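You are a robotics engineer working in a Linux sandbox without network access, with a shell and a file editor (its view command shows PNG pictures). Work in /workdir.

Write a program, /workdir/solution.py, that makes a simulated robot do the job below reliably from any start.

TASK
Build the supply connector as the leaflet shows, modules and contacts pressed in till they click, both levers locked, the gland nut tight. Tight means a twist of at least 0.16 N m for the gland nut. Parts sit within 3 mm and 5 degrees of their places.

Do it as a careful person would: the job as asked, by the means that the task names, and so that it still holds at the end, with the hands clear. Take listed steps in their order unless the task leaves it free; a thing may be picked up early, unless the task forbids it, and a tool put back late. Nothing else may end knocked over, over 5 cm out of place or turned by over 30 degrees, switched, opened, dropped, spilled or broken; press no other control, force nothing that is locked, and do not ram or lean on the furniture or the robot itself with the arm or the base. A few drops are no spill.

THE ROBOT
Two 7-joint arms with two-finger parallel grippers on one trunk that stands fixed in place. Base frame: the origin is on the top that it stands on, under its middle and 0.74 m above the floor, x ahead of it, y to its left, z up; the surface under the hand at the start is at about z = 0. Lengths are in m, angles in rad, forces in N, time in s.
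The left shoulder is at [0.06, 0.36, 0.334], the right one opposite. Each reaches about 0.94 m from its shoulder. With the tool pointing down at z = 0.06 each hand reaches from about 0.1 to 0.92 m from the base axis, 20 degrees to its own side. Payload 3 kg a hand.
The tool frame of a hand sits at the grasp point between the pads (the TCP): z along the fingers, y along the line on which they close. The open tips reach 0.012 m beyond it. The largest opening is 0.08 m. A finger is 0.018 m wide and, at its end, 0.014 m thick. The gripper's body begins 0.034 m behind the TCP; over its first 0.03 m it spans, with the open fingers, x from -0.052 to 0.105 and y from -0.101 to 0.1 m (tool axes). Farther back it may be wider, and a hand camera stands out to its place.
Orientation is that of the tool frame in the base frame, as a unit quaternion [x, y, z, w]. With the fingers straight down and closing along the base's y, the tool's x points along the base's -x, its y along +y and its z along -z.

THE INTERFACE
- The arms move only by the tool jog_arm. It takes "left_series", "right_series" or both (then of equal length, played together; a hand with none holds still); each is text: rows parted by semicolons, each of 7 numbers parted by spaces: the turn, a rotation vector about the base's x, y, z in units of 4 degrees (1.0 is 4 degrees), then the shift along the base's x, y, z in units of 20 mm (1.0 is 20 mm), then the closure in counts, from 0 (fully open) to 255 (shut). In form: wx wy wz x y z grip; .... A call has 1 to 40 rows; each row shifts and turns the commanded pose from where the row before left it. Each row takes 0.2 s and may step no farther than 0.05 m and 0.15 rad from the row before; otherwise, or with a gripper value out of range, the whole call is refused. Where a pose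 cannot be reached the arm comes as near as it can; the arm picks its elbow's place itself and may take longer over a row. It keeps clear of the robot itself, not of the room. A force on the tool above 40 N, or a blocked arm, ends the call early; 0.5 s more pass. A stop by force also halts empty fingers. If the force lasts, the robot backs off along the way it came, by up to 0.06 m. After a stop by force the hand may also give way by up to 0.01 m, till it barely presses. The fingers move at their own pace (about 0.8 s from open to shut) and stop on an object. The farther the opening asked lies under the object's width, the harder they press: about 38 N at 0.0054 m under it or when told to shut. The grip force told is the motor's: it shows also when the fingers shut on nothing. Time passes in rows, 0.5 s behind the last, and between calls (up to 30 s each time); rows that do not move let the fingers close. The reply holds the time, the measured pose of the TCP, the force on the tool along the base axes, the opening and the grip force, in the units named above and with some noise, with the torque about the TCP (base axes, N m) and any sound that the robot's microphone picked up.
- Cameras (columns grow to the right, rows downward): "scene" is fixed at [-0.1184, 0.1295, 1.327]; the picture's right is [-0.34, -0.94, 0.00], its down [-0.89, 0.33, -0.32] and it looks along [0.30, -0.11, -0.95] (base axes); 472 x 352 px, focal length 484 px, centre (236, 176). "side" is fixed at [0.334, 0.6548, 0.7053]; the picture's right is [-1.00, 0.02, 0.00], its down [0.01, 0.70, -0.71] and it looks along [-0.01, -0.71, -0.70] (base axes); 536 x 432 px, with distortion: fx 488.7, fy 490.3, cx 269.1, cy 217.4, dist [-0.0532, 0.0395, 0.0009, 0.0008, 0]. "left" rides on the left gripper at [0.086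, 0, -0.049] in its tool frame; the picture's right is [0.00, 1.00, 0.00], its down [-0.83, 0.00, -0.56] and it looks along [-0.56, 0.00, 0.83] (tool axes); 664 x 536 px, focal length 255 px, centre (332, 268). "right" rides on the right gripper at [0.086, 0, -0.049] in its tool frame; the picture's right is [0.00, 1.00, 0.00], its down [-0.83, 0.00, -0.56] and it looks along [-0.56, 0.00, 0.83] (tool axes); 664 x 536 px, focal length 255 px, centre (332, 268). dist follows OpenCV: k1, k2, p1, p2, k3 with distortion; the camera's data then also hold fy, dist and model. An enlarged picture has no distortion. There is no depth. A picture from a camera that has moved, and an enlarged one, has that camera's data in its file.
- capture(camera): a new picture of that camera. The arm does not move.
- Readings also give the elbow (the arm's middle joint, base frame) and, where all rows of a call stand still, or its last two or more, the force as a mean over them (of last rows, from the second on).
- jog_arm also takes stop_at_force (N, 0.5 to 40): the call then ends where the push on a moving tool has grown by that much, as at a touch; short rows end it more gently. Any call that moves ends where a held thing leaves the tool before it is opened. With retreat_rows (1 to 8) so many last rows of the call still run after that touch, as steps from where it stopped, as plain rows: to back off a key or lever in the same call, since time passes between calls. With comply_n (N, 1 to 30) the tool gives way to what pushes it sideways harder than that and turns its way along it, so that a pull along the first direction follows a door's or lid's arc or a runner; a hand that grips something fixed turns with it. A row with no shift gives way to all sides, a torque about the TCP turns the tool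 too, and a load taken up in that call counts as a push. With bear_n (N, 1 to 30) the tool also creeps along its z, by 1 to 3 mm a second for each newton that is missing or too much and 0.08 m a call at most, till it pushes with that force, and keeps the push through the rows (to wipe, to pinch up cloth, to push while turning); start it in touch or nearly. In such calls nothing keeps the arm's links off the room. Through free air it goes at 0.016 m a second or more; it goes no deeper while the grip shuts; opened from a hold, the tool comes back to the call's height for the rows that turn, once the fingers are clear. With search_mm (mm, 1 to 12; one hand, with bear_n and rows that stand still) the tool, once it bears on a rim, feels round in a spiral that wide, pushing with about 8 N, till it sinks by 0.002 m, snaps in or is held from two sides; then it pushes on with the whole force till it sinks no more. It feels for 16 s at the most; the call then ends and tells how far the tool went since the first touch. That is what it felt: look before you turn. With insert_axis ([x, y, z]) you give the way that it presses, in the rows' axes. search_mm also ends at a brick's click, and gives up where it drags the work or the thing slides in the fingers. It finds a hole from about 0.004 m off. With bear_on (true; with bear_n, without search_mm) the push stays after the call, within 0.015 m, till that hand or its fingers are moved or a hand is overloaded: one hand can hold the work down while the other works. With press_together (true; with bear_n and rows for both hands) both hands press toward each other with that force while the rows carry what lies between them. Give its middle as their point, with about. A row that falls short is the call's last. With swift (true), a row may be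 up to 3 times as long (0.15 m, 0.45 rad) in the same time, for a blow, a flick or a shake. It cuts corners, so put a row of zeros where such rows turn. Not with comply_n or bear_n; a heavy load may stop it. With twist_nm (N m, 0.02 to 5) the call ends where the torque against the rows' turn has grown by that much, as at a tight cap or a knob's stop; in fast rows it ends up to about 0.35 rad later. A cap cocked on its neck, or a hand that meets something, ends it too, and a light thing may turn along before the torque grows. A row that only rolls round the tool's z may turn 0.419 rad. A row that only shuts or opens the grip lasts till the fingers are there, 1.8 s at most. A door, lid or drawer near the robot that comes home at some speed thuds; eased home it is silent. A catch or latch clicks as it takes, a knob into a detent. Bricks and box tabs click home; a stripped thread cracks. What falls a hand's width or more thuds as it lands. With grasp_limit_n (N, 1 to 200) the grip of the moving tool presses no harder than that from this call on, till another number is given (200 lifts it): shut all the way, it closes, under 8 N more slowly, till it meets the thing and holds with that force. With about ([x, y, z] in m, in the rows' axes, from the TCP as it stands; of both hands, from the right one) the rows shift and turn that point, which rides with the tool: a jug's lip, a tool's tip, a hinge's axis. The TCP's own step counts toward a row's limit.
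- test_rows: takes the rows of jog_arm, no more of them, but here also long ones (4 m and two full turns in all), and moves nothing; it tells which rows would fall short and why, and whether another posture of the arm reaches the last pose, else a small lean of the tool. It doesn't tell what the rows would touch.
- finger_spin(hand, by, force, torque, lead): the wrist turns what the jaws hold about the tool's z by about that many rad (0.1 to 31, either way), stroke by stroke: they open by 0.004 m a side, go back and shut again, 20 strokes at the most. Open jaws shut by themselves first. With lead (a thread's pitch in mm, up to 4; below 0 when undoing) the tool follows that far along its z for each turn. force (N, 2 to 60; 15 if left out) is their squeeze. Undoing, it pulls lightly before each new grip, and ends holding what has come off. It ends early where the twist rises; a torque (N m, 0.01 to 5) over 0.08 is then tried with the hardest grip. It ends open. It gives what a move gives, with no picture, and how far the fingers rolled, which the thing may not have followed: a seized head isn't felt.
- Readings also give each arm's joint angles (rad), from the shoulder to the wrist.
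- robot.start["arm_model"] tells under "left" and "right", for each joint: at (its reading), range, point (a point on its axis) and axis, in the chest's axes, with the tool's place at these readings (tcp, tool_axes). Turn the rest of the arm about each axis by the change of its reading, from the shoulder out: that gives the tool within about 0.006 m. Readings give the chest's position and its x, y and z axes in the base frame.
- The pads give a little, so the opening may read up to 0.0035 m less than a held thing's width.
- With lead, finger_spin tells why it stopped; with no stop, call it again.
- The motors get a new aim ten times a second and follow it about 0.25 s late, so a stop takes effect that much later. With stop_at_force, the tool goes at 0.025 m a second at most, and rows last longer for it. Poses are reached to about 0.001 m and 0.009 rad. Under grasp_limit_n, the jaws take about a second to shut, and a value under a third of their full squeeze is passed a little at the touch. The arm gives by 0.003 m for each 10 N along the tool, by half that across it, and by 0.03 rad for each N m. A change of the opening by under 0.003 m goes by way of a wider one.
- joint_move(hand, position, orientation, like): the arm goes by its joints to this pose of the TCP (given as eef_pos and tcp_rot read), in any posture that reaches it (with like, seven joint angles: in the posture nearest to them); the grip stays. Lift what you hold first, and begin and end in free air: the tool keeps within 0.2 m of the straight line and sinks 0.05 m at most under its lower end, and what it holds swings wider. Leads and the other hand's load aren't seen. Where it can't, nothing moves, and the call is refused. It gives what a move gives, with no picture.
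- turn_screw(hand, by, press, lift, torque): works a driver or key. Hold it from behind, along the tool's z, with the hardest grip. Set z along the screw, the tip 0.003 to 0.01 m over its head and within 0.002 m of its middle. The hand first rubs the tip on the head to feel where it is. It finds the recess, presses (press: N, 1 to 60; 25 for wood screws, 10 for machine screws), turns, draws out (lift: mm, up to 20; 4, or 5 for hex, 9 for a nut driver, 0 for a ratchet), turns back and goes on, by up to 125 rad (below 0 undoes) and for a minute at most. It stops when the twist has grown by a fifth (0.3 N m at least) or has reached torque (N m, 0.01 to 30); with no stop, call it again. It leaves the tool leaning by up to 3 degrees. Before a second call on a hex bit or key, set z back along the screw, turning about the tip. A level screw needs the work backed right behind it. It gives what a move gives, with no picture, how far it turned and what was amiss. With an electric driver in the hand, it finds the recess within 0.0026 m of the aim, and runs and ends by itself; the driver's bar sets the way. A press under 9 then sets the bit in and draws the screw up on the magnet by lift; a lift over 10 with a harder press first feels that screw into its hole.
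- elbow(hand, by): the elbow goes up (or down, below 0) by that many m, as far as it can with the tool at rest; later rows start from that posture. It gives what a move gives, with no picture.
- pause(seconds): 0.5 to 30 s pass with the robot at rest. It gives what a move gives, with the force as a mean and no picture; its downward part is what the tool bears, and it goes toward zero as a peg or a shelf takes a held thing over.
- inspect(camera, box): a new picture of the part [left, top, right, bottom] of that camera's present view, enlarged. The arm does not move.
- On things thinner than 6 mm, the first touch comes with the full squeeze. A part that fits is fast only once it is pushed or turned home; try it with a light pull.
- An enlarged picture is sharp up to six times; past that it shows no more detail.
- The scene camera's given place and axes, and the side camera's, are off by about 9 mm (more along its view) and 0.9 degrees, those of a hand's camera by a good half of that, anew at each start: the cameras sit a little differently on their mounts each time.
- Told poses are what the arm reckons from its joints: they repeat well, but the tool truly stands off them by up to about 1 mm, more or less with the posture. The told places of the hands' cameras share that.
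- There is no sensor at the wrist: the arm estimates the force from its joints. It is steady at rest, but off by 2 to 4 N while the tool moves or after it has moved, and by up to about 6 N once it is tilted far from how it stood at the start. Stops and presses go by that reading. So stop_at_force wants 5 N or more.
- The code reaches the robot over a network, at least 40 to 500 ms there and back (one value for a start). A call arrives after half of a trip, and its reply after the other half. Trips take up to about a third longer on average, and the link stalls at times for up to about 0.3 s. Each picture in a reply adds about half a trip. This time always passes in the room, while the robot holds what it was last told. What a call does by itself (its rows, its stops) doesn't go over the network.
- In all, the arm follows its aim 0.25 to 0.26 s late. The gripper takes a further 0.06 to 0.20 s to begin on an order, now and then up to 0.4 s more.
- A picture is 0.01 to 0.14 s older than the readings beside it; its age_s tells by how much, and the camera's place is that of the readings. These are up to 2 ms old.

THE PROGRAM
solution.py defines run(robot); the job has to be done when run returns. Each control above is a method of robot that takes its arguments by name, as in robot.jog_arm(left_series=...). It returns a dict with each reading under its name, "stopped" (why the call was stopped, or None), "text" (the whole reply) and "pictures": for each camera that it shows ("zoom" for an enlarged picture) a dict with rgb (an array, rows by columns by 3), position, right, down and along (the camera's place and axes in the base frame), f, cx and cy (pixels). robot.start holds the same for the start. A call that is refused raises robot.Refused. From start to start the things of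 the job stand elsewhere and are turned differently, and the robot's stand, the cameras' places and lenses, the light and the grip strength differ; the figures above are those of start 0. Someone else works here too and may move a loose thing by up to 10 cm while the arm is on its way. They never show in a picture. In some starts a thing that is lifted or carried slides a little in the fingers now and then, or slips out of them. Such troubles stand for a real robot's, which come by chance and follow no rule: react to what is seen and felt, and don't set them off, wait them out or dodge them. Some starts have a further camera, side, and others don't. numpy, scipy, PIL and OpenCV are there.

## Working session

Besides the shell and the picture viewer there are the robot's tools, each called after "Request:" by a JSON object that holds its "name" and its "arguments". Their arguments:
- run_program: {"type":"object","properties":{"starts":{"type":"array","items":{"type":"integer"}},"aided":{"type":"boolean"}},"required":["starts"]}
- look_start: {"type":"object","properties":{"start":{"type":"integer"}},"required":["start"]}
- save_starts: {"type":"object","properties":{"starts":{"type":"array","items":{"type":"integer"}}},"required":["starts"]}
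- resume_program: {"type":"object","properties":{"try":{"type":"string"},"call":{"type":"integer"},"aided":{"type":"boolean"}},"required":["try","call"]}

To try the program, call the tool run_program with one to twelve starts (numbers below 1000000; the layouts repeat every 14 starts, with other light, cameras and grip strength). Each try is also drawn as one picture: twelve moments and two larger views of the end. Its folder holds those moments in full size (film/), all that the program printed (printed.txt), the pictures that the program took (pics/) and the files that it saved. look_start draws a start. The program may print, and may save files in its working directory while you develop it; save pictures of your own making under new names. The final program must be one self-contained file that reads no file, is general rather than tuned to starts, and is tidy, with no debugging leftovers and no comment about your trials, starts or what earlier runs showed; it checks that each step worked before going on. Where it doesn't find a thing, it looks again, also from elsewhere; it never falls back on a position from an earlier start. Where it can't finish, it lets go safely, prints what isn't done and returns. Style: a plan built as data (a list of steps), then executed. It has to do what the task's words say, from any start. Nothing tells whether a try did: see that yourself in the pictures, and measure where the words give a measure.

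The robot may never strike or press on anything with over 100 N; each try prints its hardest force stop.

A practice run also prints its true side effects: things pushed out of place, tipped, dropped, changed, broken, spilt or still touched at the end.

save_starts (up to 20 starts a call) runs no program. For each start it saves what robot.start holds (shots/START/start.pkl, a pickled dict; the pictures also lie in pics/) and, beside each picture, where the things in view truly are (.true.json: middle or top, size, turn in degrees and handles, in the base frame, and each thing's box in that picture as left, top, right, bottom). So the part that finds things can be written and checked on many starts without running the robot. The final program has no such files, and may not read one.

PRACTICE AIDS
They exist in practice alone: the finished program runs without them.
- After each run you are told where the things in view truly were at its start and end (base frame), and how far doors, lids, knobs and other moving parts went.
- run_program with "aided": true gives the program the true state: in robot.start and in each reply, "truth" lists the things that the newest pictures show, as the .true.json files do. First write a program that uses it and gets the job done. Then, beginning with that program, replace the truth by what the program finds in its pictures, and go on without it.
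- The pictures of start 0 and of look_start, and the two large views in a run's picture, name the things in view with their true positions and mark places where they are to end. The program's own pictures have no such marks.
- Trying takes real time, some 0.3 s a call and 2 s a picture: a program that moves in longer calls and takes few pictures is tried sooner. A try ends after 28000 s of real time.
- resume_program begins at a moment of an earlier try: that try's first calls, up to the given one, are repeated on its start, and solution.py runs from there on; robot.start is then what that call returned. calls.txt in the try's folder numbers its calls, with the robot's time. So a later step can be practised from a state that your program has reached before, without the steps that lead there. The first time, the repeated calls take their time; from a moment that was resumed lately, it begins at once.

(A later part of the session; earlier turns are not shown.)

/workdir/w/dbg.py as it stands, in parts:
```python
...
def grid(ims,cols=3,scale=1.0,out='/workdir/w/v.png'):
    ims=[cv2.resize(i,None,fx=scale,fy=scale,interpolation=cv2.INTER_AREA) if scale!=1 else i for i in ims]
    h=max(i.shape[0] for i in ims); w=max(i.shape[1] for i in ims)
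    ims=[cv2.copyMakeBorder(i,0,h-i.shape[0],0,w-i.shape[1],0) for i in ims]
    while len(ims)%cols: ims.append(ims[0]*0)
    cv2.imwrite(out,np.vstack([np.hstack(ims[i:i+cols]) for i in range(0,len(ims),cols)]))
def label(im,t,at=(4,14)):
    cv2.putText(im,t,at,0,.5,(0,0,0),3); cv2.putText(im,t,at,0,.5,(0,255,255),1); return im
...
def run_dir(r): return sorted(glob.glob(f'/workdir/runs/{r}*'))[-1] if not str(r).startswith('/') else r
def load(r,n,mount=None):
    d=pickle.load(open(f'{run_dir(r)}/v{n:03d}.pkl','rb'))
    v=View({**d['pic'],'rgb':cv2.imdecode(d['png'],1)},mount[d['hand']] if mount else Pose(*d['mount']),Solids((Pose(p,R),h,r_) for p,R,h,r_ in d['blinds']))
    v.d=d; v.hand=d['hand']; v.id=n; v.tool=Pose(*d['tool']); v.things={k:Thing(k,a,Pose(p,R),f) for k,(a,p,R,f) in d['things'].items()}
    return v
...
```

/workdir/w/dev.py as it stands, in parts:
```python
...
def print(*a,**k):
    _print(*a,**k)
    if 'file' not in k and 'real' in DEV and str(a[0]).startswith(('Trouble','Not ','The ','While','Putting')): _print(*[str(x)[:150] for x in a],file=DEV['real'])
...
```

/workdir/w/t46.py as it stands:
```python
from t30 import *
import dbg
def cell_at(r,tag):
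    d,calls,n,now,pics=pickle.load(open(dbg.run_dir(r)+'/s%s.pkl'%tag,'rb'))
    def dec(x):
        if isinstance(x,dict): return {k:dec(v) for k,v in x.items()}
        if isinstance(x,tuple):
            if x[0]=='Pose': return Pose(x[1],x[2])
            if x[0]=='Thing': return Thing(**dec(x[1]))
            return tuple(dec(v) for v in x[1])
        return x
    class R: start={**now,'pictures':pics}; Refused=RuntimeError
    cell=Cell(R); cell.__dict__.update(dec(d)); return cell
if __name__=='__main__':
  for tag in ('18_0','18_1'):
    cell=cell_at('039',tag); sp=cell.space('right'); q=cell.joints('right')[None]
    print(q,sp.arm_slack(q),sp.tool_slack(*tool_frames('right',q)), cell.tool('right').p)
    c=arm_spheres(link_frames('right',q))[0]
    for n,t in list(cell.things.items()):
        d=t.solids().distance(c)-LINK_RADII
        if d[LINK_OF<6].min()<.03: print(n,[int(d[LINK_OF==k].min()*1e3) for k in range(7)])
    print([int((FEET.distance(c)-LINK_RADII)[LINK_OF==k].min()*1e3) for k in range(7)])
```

```bash
cd /workdir; sed -n 30,58p src/g_survey.py; cat src/d_sight.py
```

```text
TINTS = {"beige module": (0, 0.07, 0.05), "blue module": (-0.45, 0.57, -0.35), "black module": (-0.05, 0.23, -1.23),
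         "green module": (-0.61, -0.17, -0.46), "orange module": (0.43, -0.51, -0.37), "white module": (-0.03, 0.17, 0.21)}
SURE, WORTH_A_LOOK, PROVEN = 0.86, 0.58, 0.47


@dataclass
class Sighting:
    pose: Pose
    score: float
    views: list


def missing(cell):
    return [name for sort in SORTS.values() for name in sort.names if sort.needed and name not in cell.things]


def hands_for(point):
    return HANDS if point[1] > 0 else HANDS[::-1]


def take_station(cell, point, eyes):
    """Brings one of the cameras to one of some places; tells which, or None."""
    for hand in hands_for(point):
        try:
            cell.go_and_see(hand, point, eyes)
            return hand
        except Trouble:
            continue
    return None


# ------------------------------------------------------------------- sight

class View:
    """A picture with the pose of its camera (axes: right, down, along) and what hides parts of it."""

    def __init__(self, picture, mount=None, blinds=None):
        axes = np.array([picture[key] for key in ("right", "down", "along")], float).T
        self.told = Pose(picture["position"], Rotation.from_matrix(axes).as_matrix())
        self.pose = self.told * (mount or Pose())
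        self.rgb = np.ascontiguousarray(picture["rgb"])
        self.f, self.centre = picture["f"], np.array([picture["cx"], picture["cy"]]) - 0.5
        self.size = np.array(self.rgb.shape[1::-1])
        self.blinds = blinds or Solids()
        self.levels = {}

    def project(self, points):
        local = (np.asarray(points) - self.pose.p) @ self.pose.R
        return local[..., :2] / np.maximum(local[..., 2:], 1e-3) * self.f + self.centre

    def rays(self, pixels):
        flat = (np.asarray(pixels, float) - self.centre) / self.f
        return np.concatenate([flat, np.ones_like(flat[..., :1])], -1) @ self.pose.R.T

    def holds(self, points, border=2):
        pixels = self.project(points)
        return ((pixels >= border) & (pixels < self.size - 1 - border)).all(-1)

    def pixel_size(self, point):
        return max((point - self.pose.p) @ self.pose.R[:, 2], 0.02) / self.f

    def sample(self, pixels, level=0):
        """Colours at an array of pixels, from the picture shrunk to a half so many times."""
        if level not in self.levels:
            image = cv2.GaussianBlur(self.rgb, (0, 0), 0.6)
            for _ in range(level):
                image = cv2.pyrDown(image)
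            self.levels[level] = image
        if not pixels.size:
            return np.zeros(pixels.shape[:-1] + (3,))
        image, grid = self.levels[level], pixels.reshape(len(pixels), -1, 2) / 2 ** level
        low, high = (np.clip(corner, 0, np.subtract(image.shape[1::-1], 1)).astype(int)
                     for corner in (grid.min((0, 1)), grid.max((0, 1)) + 1))
        patch = image[low[1]:high[1] + 1, low[0]:high[0] + 1].astype(np.float32)
        colours = cv2.remap(patch, (grid - low).astype(np.float32), None, cv2.INTER_LINEAR,
                            borderMode=cv2.BORDER_REPLICATE)
        return colours.reshape(pixels.shape[:-1] + (3,))


class Marks:
    """Short pieces of a shape's edges in one view, each with the picture's edges beside it.

    Offsets across a piece count in steps of `step` pixels. `slope` tells how far
    each piece moves when the shape shifts (three numbers) and turns about its middle (three more).
    """
    STEPS = 12
    FINEST = 0.18 * MM

    def __init__(self, view, shape, pose, others, reach):
        middle = pose(shape.middle)
        pixel = view.pixel_size(middle)
        least = max(1.0, self.FINEST / pixel)
        self.step = max(least, reach / pixel / (self.STEPS - 2))
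        self.coarseness = self.step / least
        lines = pose(shape.lines(pose.inv()(view.pose.p)))
        lengths = np.linalg.norm(np.diff(view.project(lines), axis=1)[:, 0], axis=1) * (
            ((lines - view.pose.p) @ view.pose.R[:, 2]).min(1) > 0.01)
        piece = np.clip(shape.radius / pixel / 8, 4 * self.step, 12 * self.step)
        counts = np.minimum(np.ceil(lengths / piece), 60).astype(int)
        self.line = np.repeat(np.arange(len(lines)), counts)
        share = (np.arange(counts.sum()) - (np.cumsum(counts) - counts)[self.line] + 0.5) / counts[self.line]
        span = (lines[:, 1] - lines[:, 0])[self.line]
        points = lines[self.line, 0] + span * share[:, None]
        screens = shape.solids.placed(pose) + (others + view.blinds).near_line(view.pose.p, middle, shape.radius)
        seen = view.holds(points, 3 * self.step)
        self.total = max(len(points), 1)
        seen[seen] = ~screens.hide(points[seen] + unit(view.pose.p - points[seen]) * 1.5 * MM, view.pose.p)
        self.line, self.points, span = self.line[seen], points[seen], (span / counts[self.line, None])[seen]
        self.pixels = view.project(self.points)
        along = view.project(self.points + span / 2) - view.project(self.points - span / 2)
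        self.weight = np.minimum(np.linalg.norm(along, axis=1) / piece, 1)
        self.across = unit(along)[:, ::-1] * [1, -1]
        local = (self.points - view.pose.p) @ view.pose.R
        outward = np.c_[self.across, -(self.across * local[:, :2]).sum(1) / local[:, 2]]
        push = outward * view.f / self.step / local[:, 2:] @ view.pose.R.T
        self.slope = np.c_[push, np.cross(self.points - middle, push)]
        self.strength, self.offset = self.edges_beside(view, along)

    def edges_beside(self, view, along):
        """Strength (0 to 1) and exact offset of the edge at each step across each piece."""
        offsets = np.arange(-self.STEPS - 2, self.STEPS + 3)
        grid = (self.pixels[:, None, None] + np.linspace(-0.4, 0.4, 7)[:, None, None] * along[:, None, None]
                + offsets[:, None] * self.step * self.across[:, None, None])
        colours = view.sample(grid, int(np.log2(self.step) + 0.3))
        change = (colours[:, :, 2:] - colours[:, :, :-2]) / (colours[:, :, 1:-1].mean((1, 3), keepdims=True) + 40)
        contrast = np.linalg.norm(change.mean(1), axis=2)
        doubt = np.linalg.norm(change.std(1), axis=2)[:, 1:-1] + 0.02
        before, peak, after = contrast[:, :-2], contrast[:, 1:-1], contrast[:, 2:]
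        strength = (peak > before) * (peak >= after) * peak ** 2 / (peak ** 2 + (1.5 * doubt) ** 2)
        shift = 0.5 * (after - before) / np.maximum(2 * peak - before - after, 1e-6)
        return strength, offsets[2:-2] + np.clip(shift, -0.5, 0.5)


class Match:
    """The marks of several views as functions of a few common unknowns, each of the order of one."""

    def __init__(self, marks, freedoms):
        self.slope = np.concatenate([m.slope @ freedom for m, freedom in zip(marks, freedoms)])
        self.strength, self.offset, self.weight = (
            np.concatenate([getattr(m, key) for m in marks]) for key in ("strength", "offset", "weight"))

    def nearness(self, moved, blur):
        return self.strength * np.exp(-0.5 * ((self.offset - moved[:, None]) / blur) ** 2)

    def support(self, values, blur=0.8):
        """For each mark, how well an edge of the picture lies on it (0 to 1)."""
        return self.nearness(self.slope @ values, blur).max(1)

    def search(self, count):
        """Some of many values spread over the whole range that suit the pictures best."""
        steps = np.arange(-Marks.STEPS - 1, Marks.STEPS + 1.1, 0.5)
        table = np.stack([self.nearness(np.full(len(self.weight), s), 1.0).max(1) for s in steps], 1)
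        table = (table * self.weight[:, None]).astype(np.float32)
        values = np.random.default_rng(0).uniform(-1, 1, (1000 * self.slope.shape[1], self.slope.shape[1]))
        values[0] = 0
        columns = np.clip(values @ self.slope.T * 2 + len(steps) / 2, 0, len(steps) - 1).astype(int)
        scores = table[np.arange(len(table)), columns].sum(1)
        return values[np.argsort(-scores)[:count]]

    def refine(self, values, blurs=(1.5, 1.2, 1.0, 0.8, 0.7, 0.7)):
        for blur in blurs:
            near = self.nearness(self.slope @ values, blur) ** 2
            aim = (near * self.offset).sum(1) / (near.sum(1) + 1e-12)
            weight = self.weight * near.sum(1) / (near.sum(1) + 0.05) / blur ** 2
            normal = self.slope.T @ (self.slope * weight[:, None]) + np.eye(len(values))
            values = np.linalg.solve(normal, self.slope.T @ (weight * aim))
        return values

    def best(self, count):
        """The best values that differ from each other, at most so many."""
        found = sorted(map(self.refine, self.search(4 * count)), key=lambda values: -self.support(values) @ self.weight)
        kept = []
        for values in found:
            if all(np.abs(self.slope @ (values - other)).mean() > 0.5 for other in kept):
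                kept.append(values)
        return kept[:count]


def freedom(shifts=(), turns=()):
    """The ways in which a part may be off: shifts and turns as vectors, each as long as its range."""
    return np.array([[*shift, 0, 0, 0] for shift in shifts] + [[0, 0, 0, *axis] for axis in turns]).T


def on_the_level(reach, yaw):
    return freedom([X * reach, Y * reach], [Z * yaw])


def moved(pose, shape, twist):
    return pose.turned(twist[3:], pose(shape.middle)).shifted(twist[:3])


@dataclass
class Fit:
    pose: Pose
    share: float        # of the edges that should show, how much does
    amount: float       # how many pieces of edge should show

    def evidence(self):
        """How many more pieces of edge show than would by chance."""
        return (self.share - 0.3) * self.amount


def fit_shape(views, shape, pose, ways, others=Solids(), finest=0.0, guesses=1):
    """Moves a shape in the given ways until its edges lie on those of the pictures, from coarse to fine."""
    reach = 1.2 * np.linalg.norm(np.r_[ways[:3], ways[3:] * shape.radius], axis=0).max()
    marks = [Marks(view, shape, pose, others, reach) for view in views]
    if sum(m.weight.sum() for m in marks) < 2:
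        return Fit(pose, 0.0, 0.0)
    match = Match(marks, [ways] * len(marks))
    coarseness = max(m.coarseness for m in marks)
    if guesses:
        fits = [fit_shape(views, shape, moved(pose, shape, ways @ values), ways / 3, others, finest, int(coarseness > 3))
                for values in match.best(guesses)]
        return max(fits, key=lambda fit: fit.share)
    values = match.refine(np.zeros(ways.shape[1]))
    pose = moved(pose, shape, ways @ values)
    if coarseness > 1 and reach > finest:
        return fit_shape(views, shape, pose, ways / 3, others, finest, 0)
    return Fit(pose, match.support(values) @ match.weight / match.weight.sum(), match.weight.sum())


def any_way(reach, angle):
    return freedom(np.eye(3) * reach, np.eye(3) * angle)


def fit_mount(views, poses, points):
    """How a camera sits on its hand and where a level thing stands, from where it seems to be in some views."""
    seen = [view.project(pose(points)) for view, pose in zip(views, poses)]
    spread = np.r_[4 * MM, 4 * MM, 8 * MM, [0.5 * DEG] * 3, 0.02, 0.02, 0.15 * MM, 0.1]

    def unpacked(values):
        shift, angles, place, yaw = np.split(values * spread, (3, 6, 9))
        heading = np.arctan2(*poses[0].R[1::-1, 0])
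        return Pose(shift, turn(angles)), Pose(poses[0].p * [1, 1, 0] + place, rot(Z, heading + yaw[0]))

    def errors(values):
        mount, pose = unpacked(values)
        for view in views:
            view.pose = view.told * mount
        return np.concatenate([values] + [(view.project(pose(points)) - pixels).ravel()
                                          * view.pixel_size(pose.p) / (0.3 * MM) for view, pixels in zip(views, seen)])

    values = least_squares(errors, np.zeros(len(spread))).x
    return *unpacked(values), np.abs(errors(values)[len(spread):]).max() * 0.3 * MM
```

```bash
cd /workdir; cat w/dbg.py; cat w/t70.py; cat src/c_parts.py
```

```text
import cv2, numpy as np, json, glob, pickle
from lib import *
def overlay(view, items, others=None, gamma=0.7, zoom=1):
    g=(255*(view.rgb[...,::-1]/255.)**gamma).astype(np.uint8)
    g=cv2.resize(g,None,fx=zoom,fy=zoom,interpolation=cv2.INTER_CUBIC) if zoom!=1 else g.copy()
    for shape,pose in items:
        m=Marks(view,shape,pose,others or Solids(),0)
        sup=Match([m],[np.eye(6)]).support(np.zeros(6)) if len(m.weight) else []
        for p,a,s in zip(m.pixels,m.across,sup):
            t=a[::-1]*[1,-1]*2; p=(p+.5)*zoom-.5
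            cv2.line(g,tuple(np.round((p-t)*16).astype(int)),tuple(np.round((p+t)*16).astype(int)),(0,int(255*min(1,s*1.5)),int(255*min(1,2*(1-s)))),1,cv2.LINE_AA,4)
    return g
def grid(ims,cols=3,scale=1.0,out='/workdir/w/v.png'):
    ims=[cv2.resize(i,None,fx=scale,fy=scale,interpolation=cv2.INTER_AREA) if scale!=1 else i for i in ims]
    h=max(i.shape[0] for i in ims); w=max(i.shape[1] for i in ims)
    ims=[cv2.copyMakeBorder(i,0,h-i.shape[0],0,w-i.shape[1],0) for i in ims]
    while len(ims)%cols: ims.append(ims[0]*0)
    cv2.imwrite(out,np.vstack([np.hstack(ims[i:i+cols]) for i in range(0,len(ims),cols)]))
def label(im,t,at=(4,14)):
    cv2.putText(im,t,at,0,.5,(0,0,0),3); cv2.putText(im,t,at,0,.5,(0,255,255),1); return im
def old(n):
    import meas
    c=meas.L(n); R=c['R']
    return View(dict(position=c['t'],right=R[:,0],down=R[:,1],along=R[:,2],f=c['f'],cx=c['cx'],cy=c['cy'],rgb=c['rgb']))
def show(P): return '%s yaw %.2f tilt %.2f'%(np.round(P.p*1e3,2),np.arctan2(P.R[1,0],P.R[0,0])/DEG,np.arccos(np.clip(P.R[2,2],-1,1))/DEG)
def run_dir(r): return sorted(glob.glob(f'/workdir/runs/{r}*'))[-1] if not str(r).startswith('/') else r
def load(r,n,mount=None):
    d=pickle.load(open(f'{run_dir(r)}/v{n:03d}.pkl','rb'))
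    v=View({**d['pic'],'rgb':cv2.imdecode(d['png'],1)},mount[d['hand']] if mount else Pose(*d['mount']),Solids((Pose(p,R),h,r_) for p,R,h,r_ in d['blinds']))
    v.d=d; v.hand=d['hand']; v.id=n; v.tool=Pose(*d['tool']); v.things={k:Thing(k,a,Pose(p,R),f) for k,(a,p,R,f) in d['things'].items()}
    return v
def count(r): return len(glob.glob(run_dir(r)+'/v*.pkl'))
np.set_printoptions(precision=4,suppress=True,linewidth=200)
def mounts(r): return {h:Pose(*m) for h,m in pickle.load(open('/workdir/w/mounts.pkl','rb'))[run_dir(r)].items()}
def rect(v,P,ur,vr,s=0.2,step=10,gamma=.7):
    "plane z=0 of pose P; u along P.x, v along P.y; mm"
    u,w=np.meshgrid(np.arange(*ur,s),np.arange(*vr,s)); px=v.project(P(np.stack([u,w,0*u],-1)*MM)).astype(np.float32)
    g=cv2.remap(np.ascontiguousarray(v.rgb[...,::-1]),px,None,cv2.INTER_CUBIC); g=(255*(g/255.)**gamma).astype(np.uint8); o=g.copy()
    for a in range(-1000,1000,step):
        x=int(round((a-ur[0])/s)); y=int(round((a-vr[0])/s)); cv2.line(o,(x,0),(x,len(g)),(0,255,255)); cv2.line(o,(0,y),(g.shape[1],y),(0,255,255))
    g=cv2.addWeighted(g,.8,o,.2,0)
    for a in range(-1000,1000,step):
        x=int(round((a-ur[0])/s)); y=int(round((a-vr[0])/s)); cv2.putText(g,str(a),(x+1,10),0,.33,(0,255,255)); cv2.putText(g,str(a),(0,y-1),0,.33,(0,255,255))
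    return g
import sys,time,resource
from t46 import *
import lib
from dbg import *
run=sys.argv[1]
cell=cell_at(run,'4_0')
rss=lambda: resource.getrusage(0).ru_maxrss//1024
views=[load(run,n) for n in range(1,47)]
views=[v for v in views if 'search_bench' in v.d['caller']]
print(len(views),'rss',rss(), views[0].rgb.shape)
middle=cell.housing.p
low, high = np.array([-0.035, middle[1] - 0.58]), np.array([middle[0] + 0.29, middle[1] + 0.58])
t=time.time()
fit = spot_fixture(views, SHAPES["leaflet"], (0.48, middle[1] - 0.4), (0.75, middle[1] + 0.4), (0,), 4 * MM)
print(show(fit.pose),fit.share,'rss',rss(),time.time()-t)
cell.things["leaflet"] = Thing("leaflet", "leaflet", Pose(fit.pose.p * [1, 1, 0], fit.pose.R), True)
lib.close_views=lambda *a: (print('close views wanted'),[])[1]
lib.examine=lambda views,shape,pose,solids: Sighting(pose,0.6,[])
lib.DEBUG=lambda *a: print(*a,'rss',rss(),'t %.0f'%(time.time()-t))
take_stock(cell,views,low,high)
print('rss',rss(),time.time()-t)


# ------------------------------------------------------------------- parts
# Every part has its origin in the middle of its foot and the housing's axes
# when it is fitted: x across the housing, y along it towards the red key.

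def outline(x, y, z):
    """The four level edges of a rectangle, in mm."""
    (x0, x1), (y0, y1) = (e if np.ndim(e) else (-e, e) for e in (x, y))
    corners = np.array([[x0, y0, z], [x1, y0, z], [x1, y1, z], [x0, y1, z]])
    return np.stack([corners, np.roll(corners, -1, 0)], 1) * MM


def uprights(lower, upper):
    return np.stack([lower[:, 0], upper[:, 0]], 1)


def cuboid(x, y, z):
    lower, upper = outline(x, y, z[0]), outline(x, y, z[1])
    return np.r_[lower, upper, uprights(lower, upper)]


def polygon(radius, z, sides=24, at=(0, 0), phase=0.0):
    angles = phase + np.arange(sides) * 2 * np.pi / sides
    corners = np.c_[at[0] + radius * np.cos(angles), at[1] + radius * np.sin(angles), np.full(sides, z)]
    return np.stack([corners, np.roll(corners, -1, 0)], 1) * MM


def walls(outer, inner, z):
    """Four boxes that enclose an opening; outer and inner are half sizes in mm."""
    boxes = Solids()
    for sign in (-1, 1):
        boxes += block(sorted((sign * inner[0], sign * outer[0])), outer[1], z)
        boxes += block(outer[0], sorted((sign * inner[1], sign * outer[1])), z)
    return boxes


@dataclass
class Shape:
    solids: Solids
    edges: np.ndarray
    barrels: tuple = ()     # (radius, z0, z1) in mm of round walls, whose outline depends on the view
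    symmetry: int = 2       # how many turns about z leave it the same; 0 for round

    def __post_init__(self):
        corners = self.edges.reshape(-1, 3)
        self.middle = (corners.min(0) + corners.max(0)) / 2
        self.radius = np.linalg.norm(corners - self.middle, axis=1).max()
        points = np.concatenate([np.linspace(a, b, int(np.linalg.norm(b - a) / 0.015) + 2) for a, b in self.edges])
        self.skin = points[np.unique(np.round(points / (8 * MM)), axis=0, return_index=True)[1]]

    def narrowed(self, share):
        scale = np.array([share, 1, 1])
        solids = Solids((Pose(pose.p * scale), half * scale, False) for pose, half, _ in self.solids.items)
        return Shape(solids, self.edges * scale)

    def lines(self, eye):
        """The edges and the outlines of the round walls as seen from a point, in the part's own axes."""
        lines = [self.edges]
        for radius, *heights in self.barrels:
            spread = np.arccos(min(1, radius * MM / max(np.hypot(*eye[:2]), MM)))
            for angle in np.arctan2(eye[1], eye[0]) + np.array([-spread, spread]):
                lines.append(np.array([[[radius * np.cos(angle), radius * np.sin(angle), z] for z in heights]]) * MM)
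        return np.concatenate(lines)


MODULES = ("beige module", "blue module", "black module", "green module", "orange module", "white module")
POCKET_PITCH = 20.6 * MM
HOLE_OFFSET = 7.5 * MM


# Columns, rows and radius (mm) of the holes in each module's top.
HOLES = dict(zip(MODULES, ((6, 3, 0.9), (3, 1, 2.5), (2, 1, 5.0), (4, 2, 1.15), (3, 2, 1.55), (2, 1, 3.05))))


def hole_centres(columns, rows):
    return [(26.6 * ((column + 0.5) / columns - 0.5), 14.6 * ((row + 0.5) / rows - 0.5))
            for column, row in product(range(columns), range(rows))]


def module_shape(columns=0, rows=0, bore=0.0):
    edges = [cuboid(15, 9, (0.7, 35.4)), outline(14.4, 8.4, 36)]
    edges += [polygon(bore, 36.1, 8, centre) for centre in hole_centres(columns, rows)]
    return Shape(block(15, 9, (0, 35.4)) + block(14.4, 8.4, (0, 36)), np.concatenate(edges))


def frame_shape():
    solids = walls((19.3, 64.8), (15.3, 60.8), (0, 16.5)) + block(19.3, 64.8, (0, 3))
    solids += walls((19.3, 64.8), (16.8, 62.3), (0, 18)) + block((-19.3, 0), (64, 72.8), (0, 18))
    edges = [cuboid(19.3, 64.8, (0, 18)), outline(16.7, 62.3, 18), cuboid((-19.3, -0.2), (64.8, 72.8), (0, 18))]
    for y in np.arange(-2, 3) * POCKET_PITCH / MM:
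        solids += block(19.3, (y - 1, y + 1), (0, 16.4))
        edges.append(outline(15.3, (y - 1, y + 1), 16.2)[::2])
    return Shape(solids, np.concatenate(edges), symmetry=1)


def housing_shape():
    solids = block(58.8, 133.8, (0, 10)) + block(60, 135, (0, 8)) + block(29, 82.6, (0, 34))
    solids += block(27, 80.6, (0, 36)) + block(22, 75, (36, 40)) + walls((23, 76.6), (20, 73.6), (36, 47.6))
    solids += block((1, 20), (65.6, 73.6), (36, 47.6)) + block(20, (-73.6, -65.6), (36, 47.6))
    edges = [outline(58.8, 133.8, 10), outline(60, 135, 0.5), outline(29, 82.6, 10), outline(29, 82.6, 34),
             outline(27, 80.6, 36), outline(23, 76.6, 47.4), outline(20, (-65.6, 73.6), 47.4),
             outline((1, 20), (65.6, 73.6), 47.5)]
    edges += [outline((-51.2, -42.4), (y - 8.7, y + 8.7), 10.1) for y in (np.arange(6) - 2.5) * 20.6]
    edges += [polygon(4.3, 10.7, 8, (x, y)) for x in (-48, 48) for y in (-120.3, 120.3)]
    return Shape(solids, np.concatenate(edges), symmetry=1)


def nut_shape():
    lower, upper = polygon(19.63, 0, 6, phase=30 * DEG), polygon(19.63, 14, 6, phase=30 * DEG)
    solids = post(16.4, (0, 22)) + post(14.5, (0, 25)) + post(11, (0, 26))
    for sixth in range(3):
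        solids += block(17, 9.8, (0, 14)).placed(Pose(R=rot(Z, sixth * 60 * DEG)))
    edges = np.r_[lower, upper, uprights(lower, upper), polygon(15.2, 24.5), polygon(6, 26, 16)]
    return Shape(solids, edges, ((16.6, 14, 21),), 6)


def hood_shape():
    solids = block(27.7, 81.2, (0, 62.6)) + block(25.2, 78.7, (0, 66)) + post(13.9, (66, 80))
    solids += block(35, (57, 63), (13, 19)) + block(35, (-63, -57), (13, 19))
    edges = np.r_[cuboid(27.7, 81.2, (0, 62.8)), outline(24.7, 78.2, 66), polygon(13.9, 80), polygon(11, 80)]
    return Shape(solids, edges, ((13.9, 67, 79),))


def rack_shape():
    solids, edges = block(20, 45, (0, 5)), [cuboid(20, 45, (0, 4.5))]
    for y in (-22, 22):
        solids += (walls((9, 9), (5.4, 5.4), (0, 17)) + block(9, 9, (0, 6))).placed(Pose(Y * y * MM))
        edges += [outline(9, (y - 9, y + 9), 17), outline(5.4, (y - 5.4, y + 5.4), 17)]
    return Shape(solids, np.concatenate(edges))


def leaflet_shape():
    sheet = Pose(R=rot(Y, 26.8 * DEG))
    lines = [[[0, -210, z], [0, 210, z]] for z in (0, 99, 188, 297)]
    lines += [[[0, y, 0], [0, y, 275]] for y in (-210, -100, 0, 100, 210)]
    board = block((0, 10), 210, (5.1, 46)) + block((0, 90), 210, (46, 297))
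    solids = board.placed(sheet) + block((125, 195), 210, (0, 250))
    return Shape(solids, sheet(np.array(lines) * MM), symmetry=1)


LEVERS = {"left lever": 0.0, "right lever": np.pi}
LEVER_TRAVEL = 48 * DEG
LEVER_WIDTH = 67 * MM
ROLLER = Pose([0, 58 * MM, 3 * MM], rot(Y, 90 * DEG))


def lever_shape():
    """A locking lever, in the axes of the roller that is its handle."""
    arms = Solids()
    for x in ((29, 33.5), (-33.5, -29)):
        arms += block(x, (-6, 60), 7) + block(x, (0, 38), 4.5).placed(Pose([0, 52 * MM, 4 * MM], rot(X, 134 * DEG)))
    return Shape(post(5.8, (-30, 30)) + arms.placed(ROLLER.inv()), np.r_[polygon(5.8, -29, 8), polygon(5.8, 29, 8)],
                 ((5.8, -28, 28),), 1)


def lever_pose(name, angle):
    """A lever in the housing's axes, raised from its open position by an angle."""
    return Pose(R=rot(Z, LEVERS[name])) * Pose([0, 60 * MM, 23 * MM], rot(X, angle)) * ROLLER


SHAPES = {
    "housing": housing_shape(),
    "lever": lever_shape(),
    "frame": frame_shape(),
    "module": module_shape(),
    **{name: module_shape(*holes) for name, holes in HOLES.items() if name != "black module"},
    "black module": Shape(block(15, 9, (0, 36)), np.r_[cuboid(15, 9, (1, 36)), outline((2, 13), 5.5, 36),
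                                                        outline((-13, -2), 5.5, 36)]),
    "contact": Shape(post(5.5, (16, 33.2)) + post(4.5, (16, 34)) + post(4, (1, 16)) + post(2.8, (0, 16)),
                     np.r_[polygon(3.65, 34, 12), polygon(5.5, 33, 16), polygon(5.5, 16, 16), polygon(4, 1.2, 12)],
                     ((5.5, 16, 33), (4, 1.2, 16)), 0),
    "gasket": Shape(walls((28.6, 82.1), (23.4, 76.9), (0, 6)),
                    np.r_[cuboid(28.6, 82.1, (0, 6)), outline(23.4, 76.9, 4.6), outline(23.4, 76.9, 1.4)]),
    "hood": hood_shape(),
    "plug": Shape(post(9.4, (0, 23.5)), np.r_[polygon(9.4, 1.2), polygon(9.4, 22.6), polygon(8, 24)],
                  ((9.4, 2, 22),), 0),
    "nut": nut_shape(),
    "rack": rack_shape(),
    "rest": Shape(block(40, (47, 57), (0, 10)) + block(40, (-57, -47), (0, 10)) + block(6, 47, (0, 4)),
                  np.r_[cuboid(40, (47, 57), (0, 9.5)), cuboid(40, (-57, -47), (0, 9.5)), outline(6, 47, 4)[1::2]]),
    "tray": Shape(block(75, 115, (0, 4)) + walls((75, 115), (71, 111), (0, 12)),
                  np.r_[cuboid(75, 115, (0, 12)), outline(71, 111, 12), outline(71, 111, 4)]),
    "leaflet": leaflet_shape(),
}
```

```bash
cd /workdir; cat src/a_head.py | sed -n 1,161p; cat src/f_cell.py
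```

```text
"""Builds the supply connector shown on the leaflet with a two-armed robot.

The hand cameras are calibrated on the housing, the bench is surveyed, and the
plan (PLAN, at the end) is carried out step by step. Every part is found by
fitting its shape to the edges in the pictures, is looked at again in the
fingers before it is fitted, and is checked in its place afterwards.
Lengths are in m, angles in rad, unless a name or a comment says otherwise.
"""
from dataclasses import dataclass, field, replace
from functools import cache
from itertools import product

import cv2
import numpy as np
from scipy import ndimage
from scipy.optimize import least_squares, linear_sum_assignment
from scipy.spatial.transform import Rotation

MM = 1e-3
DEG = np.pi / 180
X, Y, Z = np.eye(3)
HANDS = ("left", "right")


class Trouble(Exception):
    """A try did not work; the step may be tried again."""


class Lost(Trouble):
    """A part is no longer where it was thought to be."""


# ---------------------------------------------------------------- geometry

def rot(axis, angle):
    """Rotation matrices about a unit axis, for one angle or an array of them."""
    cross = np.cross(np.eye(3), axis)
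    angle = np.asarray(angle, float)[..., None, None]
    return np.eye(3) + np.sin(angle) * cross + (1 - np.cos(angle)) * (cross @ cross)


def turn(vector):
    return Rotation.from_rotvec(vector).as_matrix()


def turn_of(matrix):
    return Rotation.from_matrix(matrix).as_rotvec()


def unit(vector):
    return vector / np.maximum(np.linalg.norm(vector, axis=-1, keepdims=True), 1e-12)


def angle_between(a, b):
    return float(np.arccos(np.clip(unit(a) @ unit(b), -1, 1)))


@dataclass
class Pose:
    p: np.ndarray = field(default_factory=lambda: np.zeros(3))
    R: np.ndarray = field(default_factory=lambda: np.eye(3))

    def __post_init__(self):
        self.p = np.array(self.p, float)

    def __mul__(self, other):
        return Pose(self.p + self.R @ other.p, self.R @ other.R)

    def __call__(self, points):
        return np.asarray(points) @ self.R.T + self.p

    def inv(self):
        return Pose(-self.R.T @ self.p, self.R.T)

    def shifted(self, shift):
        return Pose(self.p + shift, self.R)

    def turned(self, vector, about):
        return Pose(about + turn(vector) @ (self.p - about), turn(vector) @ self.R)

    def gap(self, other):
        """Distance and angle to another pose."""
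        return np.linalg.norm(self.p - other.p), np.linalg.norm(turn_of(self.R @ other.R.T))


def pointing_down(yaw, lean=0.0, roll=0.0):
    """Tool axes with the fingers down; lean is about the closing line, roll across it."""
    return rot(Z, yaw) @ rot(Y, np.pi + lean) @ rot(X, roll)


class Solids:
    """Boxes and upright cylinders, each with a pose and half sizes."""

    def __init__(self, items=()):
        self.items = list(items)
        self.p = np.array([pose.p for pose, _, _ in self.items]).reshape(-1, 3)
        self.R = np.array([pose.R for pose, _, _ in self.items]).reshape(-1, 3, 3)
        self.half = np.array([half for _, half, _ in self.items]).reshape(-1, 3)
        self.round = np.array([is_round for _, _, is_round in self.items], bool)

    def __add__(self, other):
        return Solids(self.items + other.items)

    def placed(self, pose):
        return Solids((pose * own, half, is_round) for own, half, is_round in self.items)

    def distance(self, points, horizon=np.inf):
        """Signed distance of each point to the nearest solid, exact up to the horizon."""
        flat = points.reshape(-1, 3)
        nearest = np.full(len(flat), horizon)
        reach = np.abs(self.R * self.half[:, None]).sum(2) + horizon
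        close = ((self.p + reach > flat.min(0, initial=np.inf)) & (self.p - reach < flat.max(0, initial=-np.inf))).all(1)
        for p, R, half, is_round, extent in zip(*(values[close] for values in (self.p, self.R, self.half, self.round, reach))):
            near = np.flatnonzero(np.abs(flat[:, 2] - p[2]) < extent[2])
            near = near[(np.abs(flat[near, :2] - p[:2]) < extent[:2]).all(1)]
            if not len(near):
                continue
            local = (flat[near] - p) @ R
            excess = np.abs(local) - half
            if is_round:
                excess = np.c_[np.hypot(local[:, 0], local[:, 1]) - half[0], excess[:, 2]]
            gap = np.linalg.norm(np.maximum(excess, 0), axis=1) + np.minimum(excess.max(1), 0)
            nearest[near] = np.minimum(nearest[near], gap)
        return nearest.reshape(points.shape[:-1])

    def hide(self, points, eye, shrink=0.3 * MM):
        """Whether a solid lies between each point and the eye."""
        half = self.half[:, None] - shrink
        start = (eye - self.p)[:, None] @ self.R
        ray = (points - eye) @ self.R + 1e-12
        one, other = (-half - start) / ray, (half - start) / ray
        enter, leave = np.minimum(one, other).max(2), np.maximum(one, other).min(2)
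        if self.round.any():
            k = self.round
            a, b = (ray[k, :, :2] ** 2).sum(2), (ray[k, :, :2] * start[k, :, :2]).sum(2)
            root = np.sqrt(np.maximum(b * b - a * ((start[k, :, :2] ** 2).sum(2) - half[k, :, 0] ** 2), 0))
            enter[k], leave[k] = np.maximum(enter[k], (-b - root) / a), np.minimum(leave[k], (-b + root) / a)
        return ((enter < leave) & (enter < 1) & (leave > 0)).any(0)

    def lowest(self):
        slant = np.abs(self.R[:, 2])
        across = np.where(self.round, self.half[:, 0] * np.hypot(slant[:, 0], slant[:, 1]), (slant * self.half)[:, :2].sum(1))
        return (self.p[:, 2] - across - slant[:, 2] * self.half[:, 2]).min()

    def near_line(self, a, b, width):
        """The solids that may come within a width of the line from a to b."""
        along = np.clip((self.p - a) @ (b - a) / max((b - a) @ (b - a), 1e-12), 0, 1)
        gap = np.linalg.norm(a + along[:, None] * (b - a) - self.p, axis=1) - np.linalg.norm(self.half, axis=1)
        return Solids(item for item, is_near in zip(self.items, gap < width) if is_near)


def block(x, y, z):
    """A box from its extents in mm; a single number stands for plus and minus that."""
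    low, high = np.array([e if np.ndim(e) else (-e, e) for e in (x, y, z)], float).T * MM
    return Solids([(Pose((low + high) / 2), (high - low) / 2, False)])


def post(radius, z, at=(0, 0)):
    """An upright cylinder, in mm."""
    centre = np.array([*at, (z[0] + z[1]) / 2]) * MM
    return Solids([(Pose(centre), np.array([radius, radius, (z[1] - z[0]) / 2]) * MM, True)])


# ---------------------------------------------------- the robot in its cell

WIDEST = 0.08
REST_POSTURE = np.array([0.0, -0.45, 0.0, 1.6, 0.0, 1.0, 0.0])
PAD_MIDDLE = 3.5 * MM
FINGER_TIP = 12.5 * MM
CLEAR_SIGHT = rot(Y, -16 * DEG) @ Z     # from the camera through the part of its picture that the fingers leave free


@dataclass
class Thing:
    name: str
    kind: str
    pose: Pose
    fitted: bool = False
    latched_in: str = ""    # the name of the thing that it has clicked into
    jammed: bool = False    # it stands askew in its seat and has to come out again
    seat: Pose = None       # where it is to go
    width: float = 0.0      # between the fingers, as it was last taken
    squash: float = 1.0     # the share of its width that the fingers leave a soft thing

    @property
    def shape(self):
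        shape = SHAPES.get(self.name, SHAPES[self.kind])
        return shape.narrowed(self.squash) if self.squash < 1 else shape

    @property
    def gives(self):
        """Whether it squashes in the grip that it was last taken in."""
        return self.kind == "gasket" and self.width > 0.02

    @property
    def middle(self):
        return self.pose(self.shape.middle)

    def solids(self):
        return self.shape.solids.placed(self.pose)


def finger_solids(opening):
    half = opening / 2 / MM
    solids = block(21, 101, (-130, -34))
    for side in (-1, 1):
        solids += block(9.5, sorted((side * (half + 0.3), side * (half + 15.5))), (-8, 13))
        solids += block(11, sorted((side * (half + 4), side * (half + 26))), (-34, -6))
    return solids


class Cell:
    """The robot, what it has last been told, and what is known of the things around it."""

    def __init__(self, robot):
        self.robot, self.now, self.tools, self.clicks = robot, {}, {}, 0
        self.note(robot.start)
        self.things = {}
        self.last_seen = None       # where the part that was lost last has been
        self.searching = True
        self.tries = 0      # how often the present step has failed
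        self.grasps_used, self.failed_grasps = [], []   # in this step, by their costs: mirror images count as one
        self.mounts = {hand: Pose() for hand in HANDS}
        self.aims = {hand: self.tool(hand) for hand in HANDS}
        self.openings = {hand: WIDEST for hand in HANDS}
        self.loads = {hand: None for hand in HANDS}     # a thing and its pose in the tool's axes

    # readings

    def note(self, reply):
        self.now = {**self.now, "stopped": None, "text": "", **reply}
        self.clicks += sum("heard" in line and ("snap" in line or "click" in line) for line in self.now["text"].splitlines())
        for hand in HANDS:
            if f"{hand}_eef_pos" in reply:
                self.tools[hand] = Pose(reply[f"{hand}_eef_pos"], Rotation.from_quat(reply[f"{hand}_tcp_rot"]).as_matrix())
        return self.now

    def ask(self, control, **arguments):
        return self.note(getattr(self.robot, control)(**arguments))

    def tool(self, hand):
        return self.tools[hand]

    def joints(self, hand):
        return np.array(self.now[f"{hand}_joint angles"])

    def opening(self, hand):
        return self.now[f"{hand}_opening"]

    def force(self, hand):
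        return np.array(self.now[f"{hand}_contact_force"])

    # what is where

    @property
    def housing(self):
        return self.things["housing"].pose

    def set_housing(self, pose):
        self.things["housing"] = Thing("housing", "housing", pose, True)
        self.things.update({name: Thing(name, "lever", pose * lever_pose(name, 0), True) for name in LEVERS})

    def solids(self, without=()):
        """The things on the bench, but for some and those in the hands."""
        skipped = [*without, *(load[0] for load in self.loads.values() if load)]
        return Solids(item for thing in self.things.values() if not any(thing is other for other in skipped)
                      for item in thing.solids().items)

    def lose(self, thing, why):
        """Gives up what was known of a part's place."""
        for hand, load in self.loads.items():
            if load and load[0] is thing:
                thing.pose, self.loads[hand] = self.tool(hand) * load[1], None
        self.last_seen = thing.middle
        del self.things[thing.name]
        raise Lost(f"the {thing.name} {why}")

    def mind_load(self, hand, stopped):
        if self.loads[hand] and stopped:
            self.ask("pause", seconds=0.8)
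        if self.loads[hand] and self.opening(hand) < min(4 * MM, self.loads[hand][0].width / 4):
            self.lose(self.loads[hand][0], "slipped out of the fingers")

    def room(self):
        """The bench top, the limits of the work place, and room for whatever has not been seen yet."""
        limits = block((520, 1500), 2000, (0, 2000)) + block(2000, (-1500, -585), (0, 2000))
        solids = block(2000, 2000, (-500, 0)) + limits.placed(self.housing if "housing" in self.things else Pose(X * 0.26))
        if "leaflet" not in self.things:
            solids += block((450, 1000), 1000, (0, 270))
        if self.searching:
            solids += block((-100, 1000), 1000, (0, 90))
        return solids

    def space(self, hand, without=(), other_at_rest=False):
        other = HANDS[1 - HANDS.index(hand)]
        other_arm = arm_spheres(link_frames(other, REST_POSTURE if other_at_rest else self.joints(other)))
        load = None
        if self.loads[hand] and self.loads[hand][0].name not in [thing.name for thing in without]:
            thing, held = self.loads[hand]
            load = np.c_[held(thing.shape.skin), np.zeros(len(thing.shape.skin))]
        return Space(hand, self.room() + self.solids(without), other_arm, max(self.opening(hand), 0), load)

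    # moves

    def jog(self, hand, poses, speed=0.12, opening=None, rest=0, **options):
        """Straight moves through some poses; returns why the robot stopped short, if it did."""
        if opening is not None:
            self.openings[hand] = opening
        grip = round(255 * (1 - np.clip(self.openings[hand] / WIDEST, 0, 1)))
        path = [self.aims[hand], *stages([self.aims[hand], *poses], 0.2 * speed, min(0.14, 2 * speed))]
        path += path[-1:] * rest
        rows = [" ".join(f"{number:.5f}" for number in (*turn_of(b.R @ a.R.T) / (4 * DEG), *(b.p - a.p) / 0.02))
                + f" {grip}" for a, b in zip(path, path[1:])]
        for first in range(0, len(rows), 40):
            reply = self.ask("jog_arm", **{f"{hand}_series": ";".join(rows[first:first + 40])}, **options)
            self.aims[hand] = path[min(first + 40, len(rows))]
            stopped = reply["stopped"] or ("out of reach" in reply["text"] and "out of reach")
            if stopped or "bear_n" in options:
                self.aims[hand] = self.tool(hand)
            self.mind_load(hand, stopped)
            if stopped:
                return stopped
        return None

    def settle(self, hand, pose, speed=0.08, within=0.5 * MM):
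        """Goes to a pose in free air and takes out what friction in the joints leaves of the way."""
        aim = pose
        for _ in range(3):
            stopped = self.jog(hand, [aim], speed, rest=3)
            if stopped:
                raise Trouble(f"the {hand} hand was stopped: {stopped}")
            miss = pose.p - self.tool(hand).p
            if np.linalg.norm(miss[:2]) < within:
                return
            aim = aim.shifted(0.5 * miss)

    def set_fingers(self, hand, opening, **options):
        self.jog(hand, [], opening=opening, rest=1, **options)
        return self.opening(hand)

    def grip(self, hand, force):
        """Shuts the fingers with a force and waits until they have come to rest; returns their opening."""
        self.set_fingers(hand, 0, grasp_limit_n=force)
        for _ in range(8 if force < 8 else 0):
            before = self.opening(hand)
            self.ask("pause", seconds=1.0)
            if abs(before - self.opening(hand)) < 0.3 * MM:
                break
        return self.opening(hand)

    def go(self, hand, goals):
        """Takes an arm by its joints to one of some postures (the best first), low and clear of everything."""
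        space = self.space(hand)
        for headroom, tries in ((0.06, 30), (0.15, 60), (0.35, 250)):
            path = find_path(space, self.joints(hand), goals[:4], headroom, tries)
            if path:
                break
        else:
            raise Trouble(f"no free way for the {hand} arm")
        for a, b in zip([self.joints(hand), *path], path):
            for q in gentle_legs(hand, a, b):
                self.swing(hand, q)

    def swing(self, hand, q, splits=3):
        """One joint move; where the robot finds no way for it, two shorter ones."""
        pose = Pose(*tool_frames(hand, q))
        try:
            self.ask("joint_move", hand=hand, position=pose.p.tolist(), like=q.tolist(),
                     orientation=Rotation.from_matrix(pose.R).as_quat().tolist())
        except self.robot.Refused as refusal:
            if not splits:
                raise Trouble(f"the {hand} arm cannot go there: {refusal}") from None
            self.swing(hand, (self.joints(hand) + q) / 2, splits - 1)
            self.swing(hand, q, splits - 1)
            return
        stopped = self.now["stopped"]
        self.aims[hand] = self.tool(hand) if stopped else pose
        self.mind_load(hand, stopped)
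        if stopped:
            raise Trouble(f"the {hand} arm was stopped: {stopped}")

    def rest(self, hand):
        if travel(self.joints(hand), REST_POSTURE) > 0.3:
            self.go(hand, REST_POSTURE[None])

    def take_turn(self, hand):
        """Gets the other arm out of the way."""
        self.rest(HANDS[1 - HANDS.index(hand)])

    def ranked(self, hand, q, slack, start=None):
        """Postures and their costs, the handiest first; a wrist that is bent backwards is close to its stops."""
        cost = travel(q, self.joints(hand) if start is None else start) + 2 * (1 - slack / ROOMY) ** 2 + 3 * (q[:, 5] < 0)
        return q[np.argsort(cost)], np.sort(cost)

    # pictures

    def blinds(self, hand):
        """The parts of the robot that may stand in a camera's way."""
        blinds = finger_solids(self.opening(hand)).placed(self.tool(hand)) + FEET + STAND
        for side in HANDS:
            centres = arm_spheres(link_frames(side, self.joints(side)))
            blinds += Solids((Pose(centre), np.full(3, radius), True)
                             for centre, radius, link in zip(centres, LINK_RADII, LINK_OF) if link < 5 or side != hand)
        return blinds

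    def lens(self, hand):
        """The whole view of a hand's camera as it stands, to reckon with; its picture is not a new one."""
        camera = self.tool(hand) * CAMERA
        place = dict(zip(("right", "down", "along"), camera.R.T), position=camera.p)
        return View({**self.robot.start["pictures"][hand], **place}, self.mounts[hand], self.blinds(hand))

    def look(self, hand, points=None):
        """A new picture from a hand's camera, enlarged so that some points fill it."""
        lens = self.lens(hand)
        if points is None:
            picture = self.ask("capture", camera=hand)["pictures"][hand]
        else:
            pixels = np.clip(lens.project(np.reshape(points, (-1, 3))), 0, lens.size)
            half = lens.size / 2 * np.clip((np.ptp(pixels, axis=0) / lens.size).max(), 1 / 6, 1)
            middle = np.clip((pixels.min(0) + pixels.max(0)) / 2, half, lens.size - half)
            box = [int(round(side)) for side in (*(middle - half), *(middle + half))]
            picture = self.ask("inspect", camera=hand, box=box)["pictures"]["zoom"]
        view = View(picture, self.mounts[hand], lens.blinds)
        self.tools[hand] = view.told * CAMERA.inv()
        return view

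    def go_and_see(self, hand, point, eyes, yaws=np.arange(-120, 121, 40) * DEG):
        """Puts a camera at the handiest of some places, looking past the fingers at a point."""
        self.take_turn(hand)
        space, best = self.space(hand), None
        screens = self.solids() + FEET + STAND
        for eye in eyes:
            if screens.hide((point + unit(eye - point) * 0.035)[None], eye)[0]:
                continue
            for yaw in yaws:
                sight = pointing_down(yaw) @ CLEAR_SIGHT
                R = turn(unit(np.cross(sight, point - eye)) * angle_between(sight, point - eye)) @ pointing_down(yaw)
                tool = Pose(eye - R @ CAMERA.p, R)
                if space.tool_slack(tool.p, tool.R) > 0.012:
                    q, cost = self.ranked(hand, *space.postures_along([tool]))
                    if len(q) and (best is None or cost[0] < best[0]):
                        best = cost[0], q
        if best is None:
            raise Trouble(f"the {hand} camera cannot get there")
        self.go(hand, best[1])


def eyes_round(point, distance, bearings, slants):
    """Places at a distance from a point, at some bearings and slanting from the vertical (in degrees)."""
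    return [point + rot(Z, bearing * DEG) @ rot(Y, slant * DEG) @ Z * distance for bearing in bearings for slant in slants]
```

```bash
cd /workdir/w; cat > t81.py <<'E'
from dbg import *
def cases():
    out=[]
    for r in ('058','059','060'):
        for c in pickle.load(open(run_dir(r)+'/cases.pkl','rb')): c['run']=r; out.append(c)
    return out
if __name__=='__main__':
    ims=[]
    for i,c in enumerate(cases()):
        v=load(c['run'],c['close'][0] if c['close'] else c['wide'][0])
        g=(255*(v.rgb[...,::-1]/255.)**.7).astype(np.uint8); g=cv2.resize(g,(332,268),interpolation=cv2.INTER_AREA)
        ims.append(label(g,'%d %s'%(i,c['name'])))
        print(i,c['run'],c['name'],c['wide'],c['close'],{k:c['truth'][k] for k in c['truth'] if k not in('box','name')})
    grid(ims,5)
E
python t81.py
```

```text
0 058 black module [71, 72, 73, 74] [75, 76, 77] {'centre': [0.289, 0.107, 0.018], 'size': [0.018, 0.03, 0.036], 'yaw': 94.0, 'tilt': 71, 'foot_top_z': [0.004, 0.033]}
1 058 green module [80, 81, 82, 83] [84, 85, 86] {'centre': [0.252, -0.07, 0.066], 'size': [0.018, 0.03, 0.036], 'yaw': -90.0, 'tilt': 36, 'foot_top_z': [0.042, 0.089]}
2 058 orange module [89, 90, 91, 92] [93, 94, 95] {'centre': [0.258, 0.016, 0.028], 'size': [0.018, 0.03, 0.036], 'yaw': -91.0, 'tilt': 180, 'foot_top_z': [0.01, 0.046]}
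3 058 first contact [99, 100, 101, 102] [103, 104, 105] {'centre': [0.366, -0.028, 0.006], 'size': [0.011, 0.011, 0.034], 'yaw': 77.0, 'tilt': 90, 'foot_top_z': [-0.002, 0.013]}
4 058 second contact [108, 109, 110, 111] [112, 113, 114] {'centre': [0.3, -0.069, 0.016], 'size': [0.011, 0.011, 0.034], 'yaw': -24.0, 'tilt': 90, 'foot_top_z': [0.009, 0.023]}
5 058 gasket [117, 118, 119, 120] [121, 122, 123] {'centre': [0.255, -0.126, 0.059], 'size': [0.164, 0.057, 0.006], 'yaw': -89.0, 'tilt': 17, 'foot_top_z': [0.031, 0.087]}
6 058 plug [128, 129, 130, 131] [132, 133, 134] {'centre': [0.172, -0.142, 0.012], 'size': [0.019, 0.019, 0.024], 'yaw': 29.0, 'tilt': 180, 'foot_top_z': [0.0, 0.024]}
7 059 orange module [89, 90, 91, 92] [93, 94, 95] {'centre': [0.164, -0.121, 0.009], 'size': [0.018, 0.03, 0.036], 'yaw': 60.0, 'tilt': 90, 'foot_top_z': [0.0, 0.018]}
8 059 white module [98, 99, 100] [101, 102, 103] {'centre': [0.394, 0.049, 0.009], 'size': [0.018, 0.03, 0.036], 'yaw': -98.0, 'tilt': 90, 'foot_top_z': [0.0, 0.018]}
9 059 first contact [106, 107, 108, 109] [110, 111, 112] {'centre': [0.191, -0.051, 0.012], 'size': [0.011, 0.011, 0.034], 'yaw': 28.0, 'tilt': 118, 'foot_top_z': [-0.002, 0.027]}
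10 059 second contact [115, 116, 117, 118] [119, 120, 121] {'centre': [0.264, -0.056, 0.06], 'size': [0.011, 0.011, 0.034], 'yaw': 142.0, 'tilt': 0, 'foot_top_z': [0.043, 0.077]}
11 059 gasket [124, 125, 126, 127] [128, 129, 130] {'centre': [0.255, -0.055, 0.058], 'size': [0.164, 0.057, 0.006], 'yaw': -91.0, 'tilt': 18, 'foot_top_z': [0.03, 0.086]}
12 059 hood [133, 134, 135, 136] [137, 138, 139] {'centre': [0.259, -0.17, 0.067], 'size': [0.162, 0.07, 0.08], 'yaw': -84.0, 'tilt': 21, 'foot_top_z': [0.0, 0.134]}
13 059 plug [142, 143, 144, 145] [146, 147, 148] {'centre': [0.4, -0.04, 0.009], 'size': [0.019, 0.019, 0.024], 'yaw': -94.0, 'tilt': 90, 'foot_top_z': [0.0, 0.019]}
14 059 nut [151, 152, 153, 154] [155, 156, 157] {'centre': [0.504, -0.059, 0.013], 'size': [0.034, 0.039, 0.026], 'yaw': -34.0, 'tilt': 0, 'foot_top_z': [0.0, 0.026]}
15 060 frame [50, 51, 52, 53] [54, 55, 56] {'centre': [0.077, -0.065, 0.009], 'size': [0.137, 0.038, 0.018], 'yaw': -85.0, 'tilt': 0, 'foot_top_z': [0.0, 0.018]}
16 060 beige module [59, 60, 61, 62] [63, 64, 65] {'centre': [0.329, 0.005, 0.014], 'size': [0.018, 0.03, 0.036], 'yaw': 180.0, 'tilt': 90, 'foot_top_z': [0.0, 0.028]}
17 060 blue module [68, 69, 70, 71] [72, 73, 74] {'centre': [0.072, -0.006, 0.033], 'size': [0.018, 0.03, 0.036], 'yaw': -87.0, 'tilt': 90, 'foot_top_z': [0.018, 0.048]}
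18 060 black module [77, 78, 79, 80] [81, 82, 83] {'centre': [0.421, -0.135, 0.018], 'size': [0.018, 0.03, 0.036], 'yaw': -131.0, 'tilt': 180, 'foot_top_z': [0.0, 0.036]}
19 060 green module [86, 87, 88, 89] [90, 91, 92] {'centre': [0.329, -0.042, 0.014], 'size': [0.018, 0.03, 0.036], 'yaw': 6.0, 'tilt': 90, 'foot_top_z': [0.0, 0.029]}
20 060 orange module [95, 96, 97, 98] [99, 100, 101] {'centre': [0.251, -0.104, 0.059], 'size': [0.018, 0.03, 0.036], 'yaw': 90.0, 'tilt': 73, 'foot_top_z': [0.04, 0.079]}
21 060 white module [104, 105, 106, 107] [108, 109, 110] {'centre': [0.431, -0.083, 0.015], 'size': [0.018, 0.03, 0.036], 'yaw': -152.0, 'tilt': 90, 'foot_top_z': [0.0, 0.03]}
22 060 gasket [115, 116, 117, 118] [119, 120, 121] {'centre': [0.313, -0.124, 0.03], 'size': [0.164, 0.057, 0.006], 'yaw': 82.0, 'tilt': 25, 'foot_top_z': [0.012, 0.047]}
23 060 hood [124, 125, 126, 127] [128, 129, 130] {'centre': [0.437, -0.146, 0.033], 'size': [0.162, 0.07, 0.08], 'yaw': -61.0, 'tilt': 106, 'foot_top_z': [-0.011, 0.077]}
24 060 nut [134, 135, 136, 137] [138, 139, 140] {'centre': [0.337, -0.089, 0.018], 'size': [0.034, 0.039, 0.026], 'yaw': -54.0, 'tilt': 100, 'foot_top_z': [-0.01, 0.046]}
```

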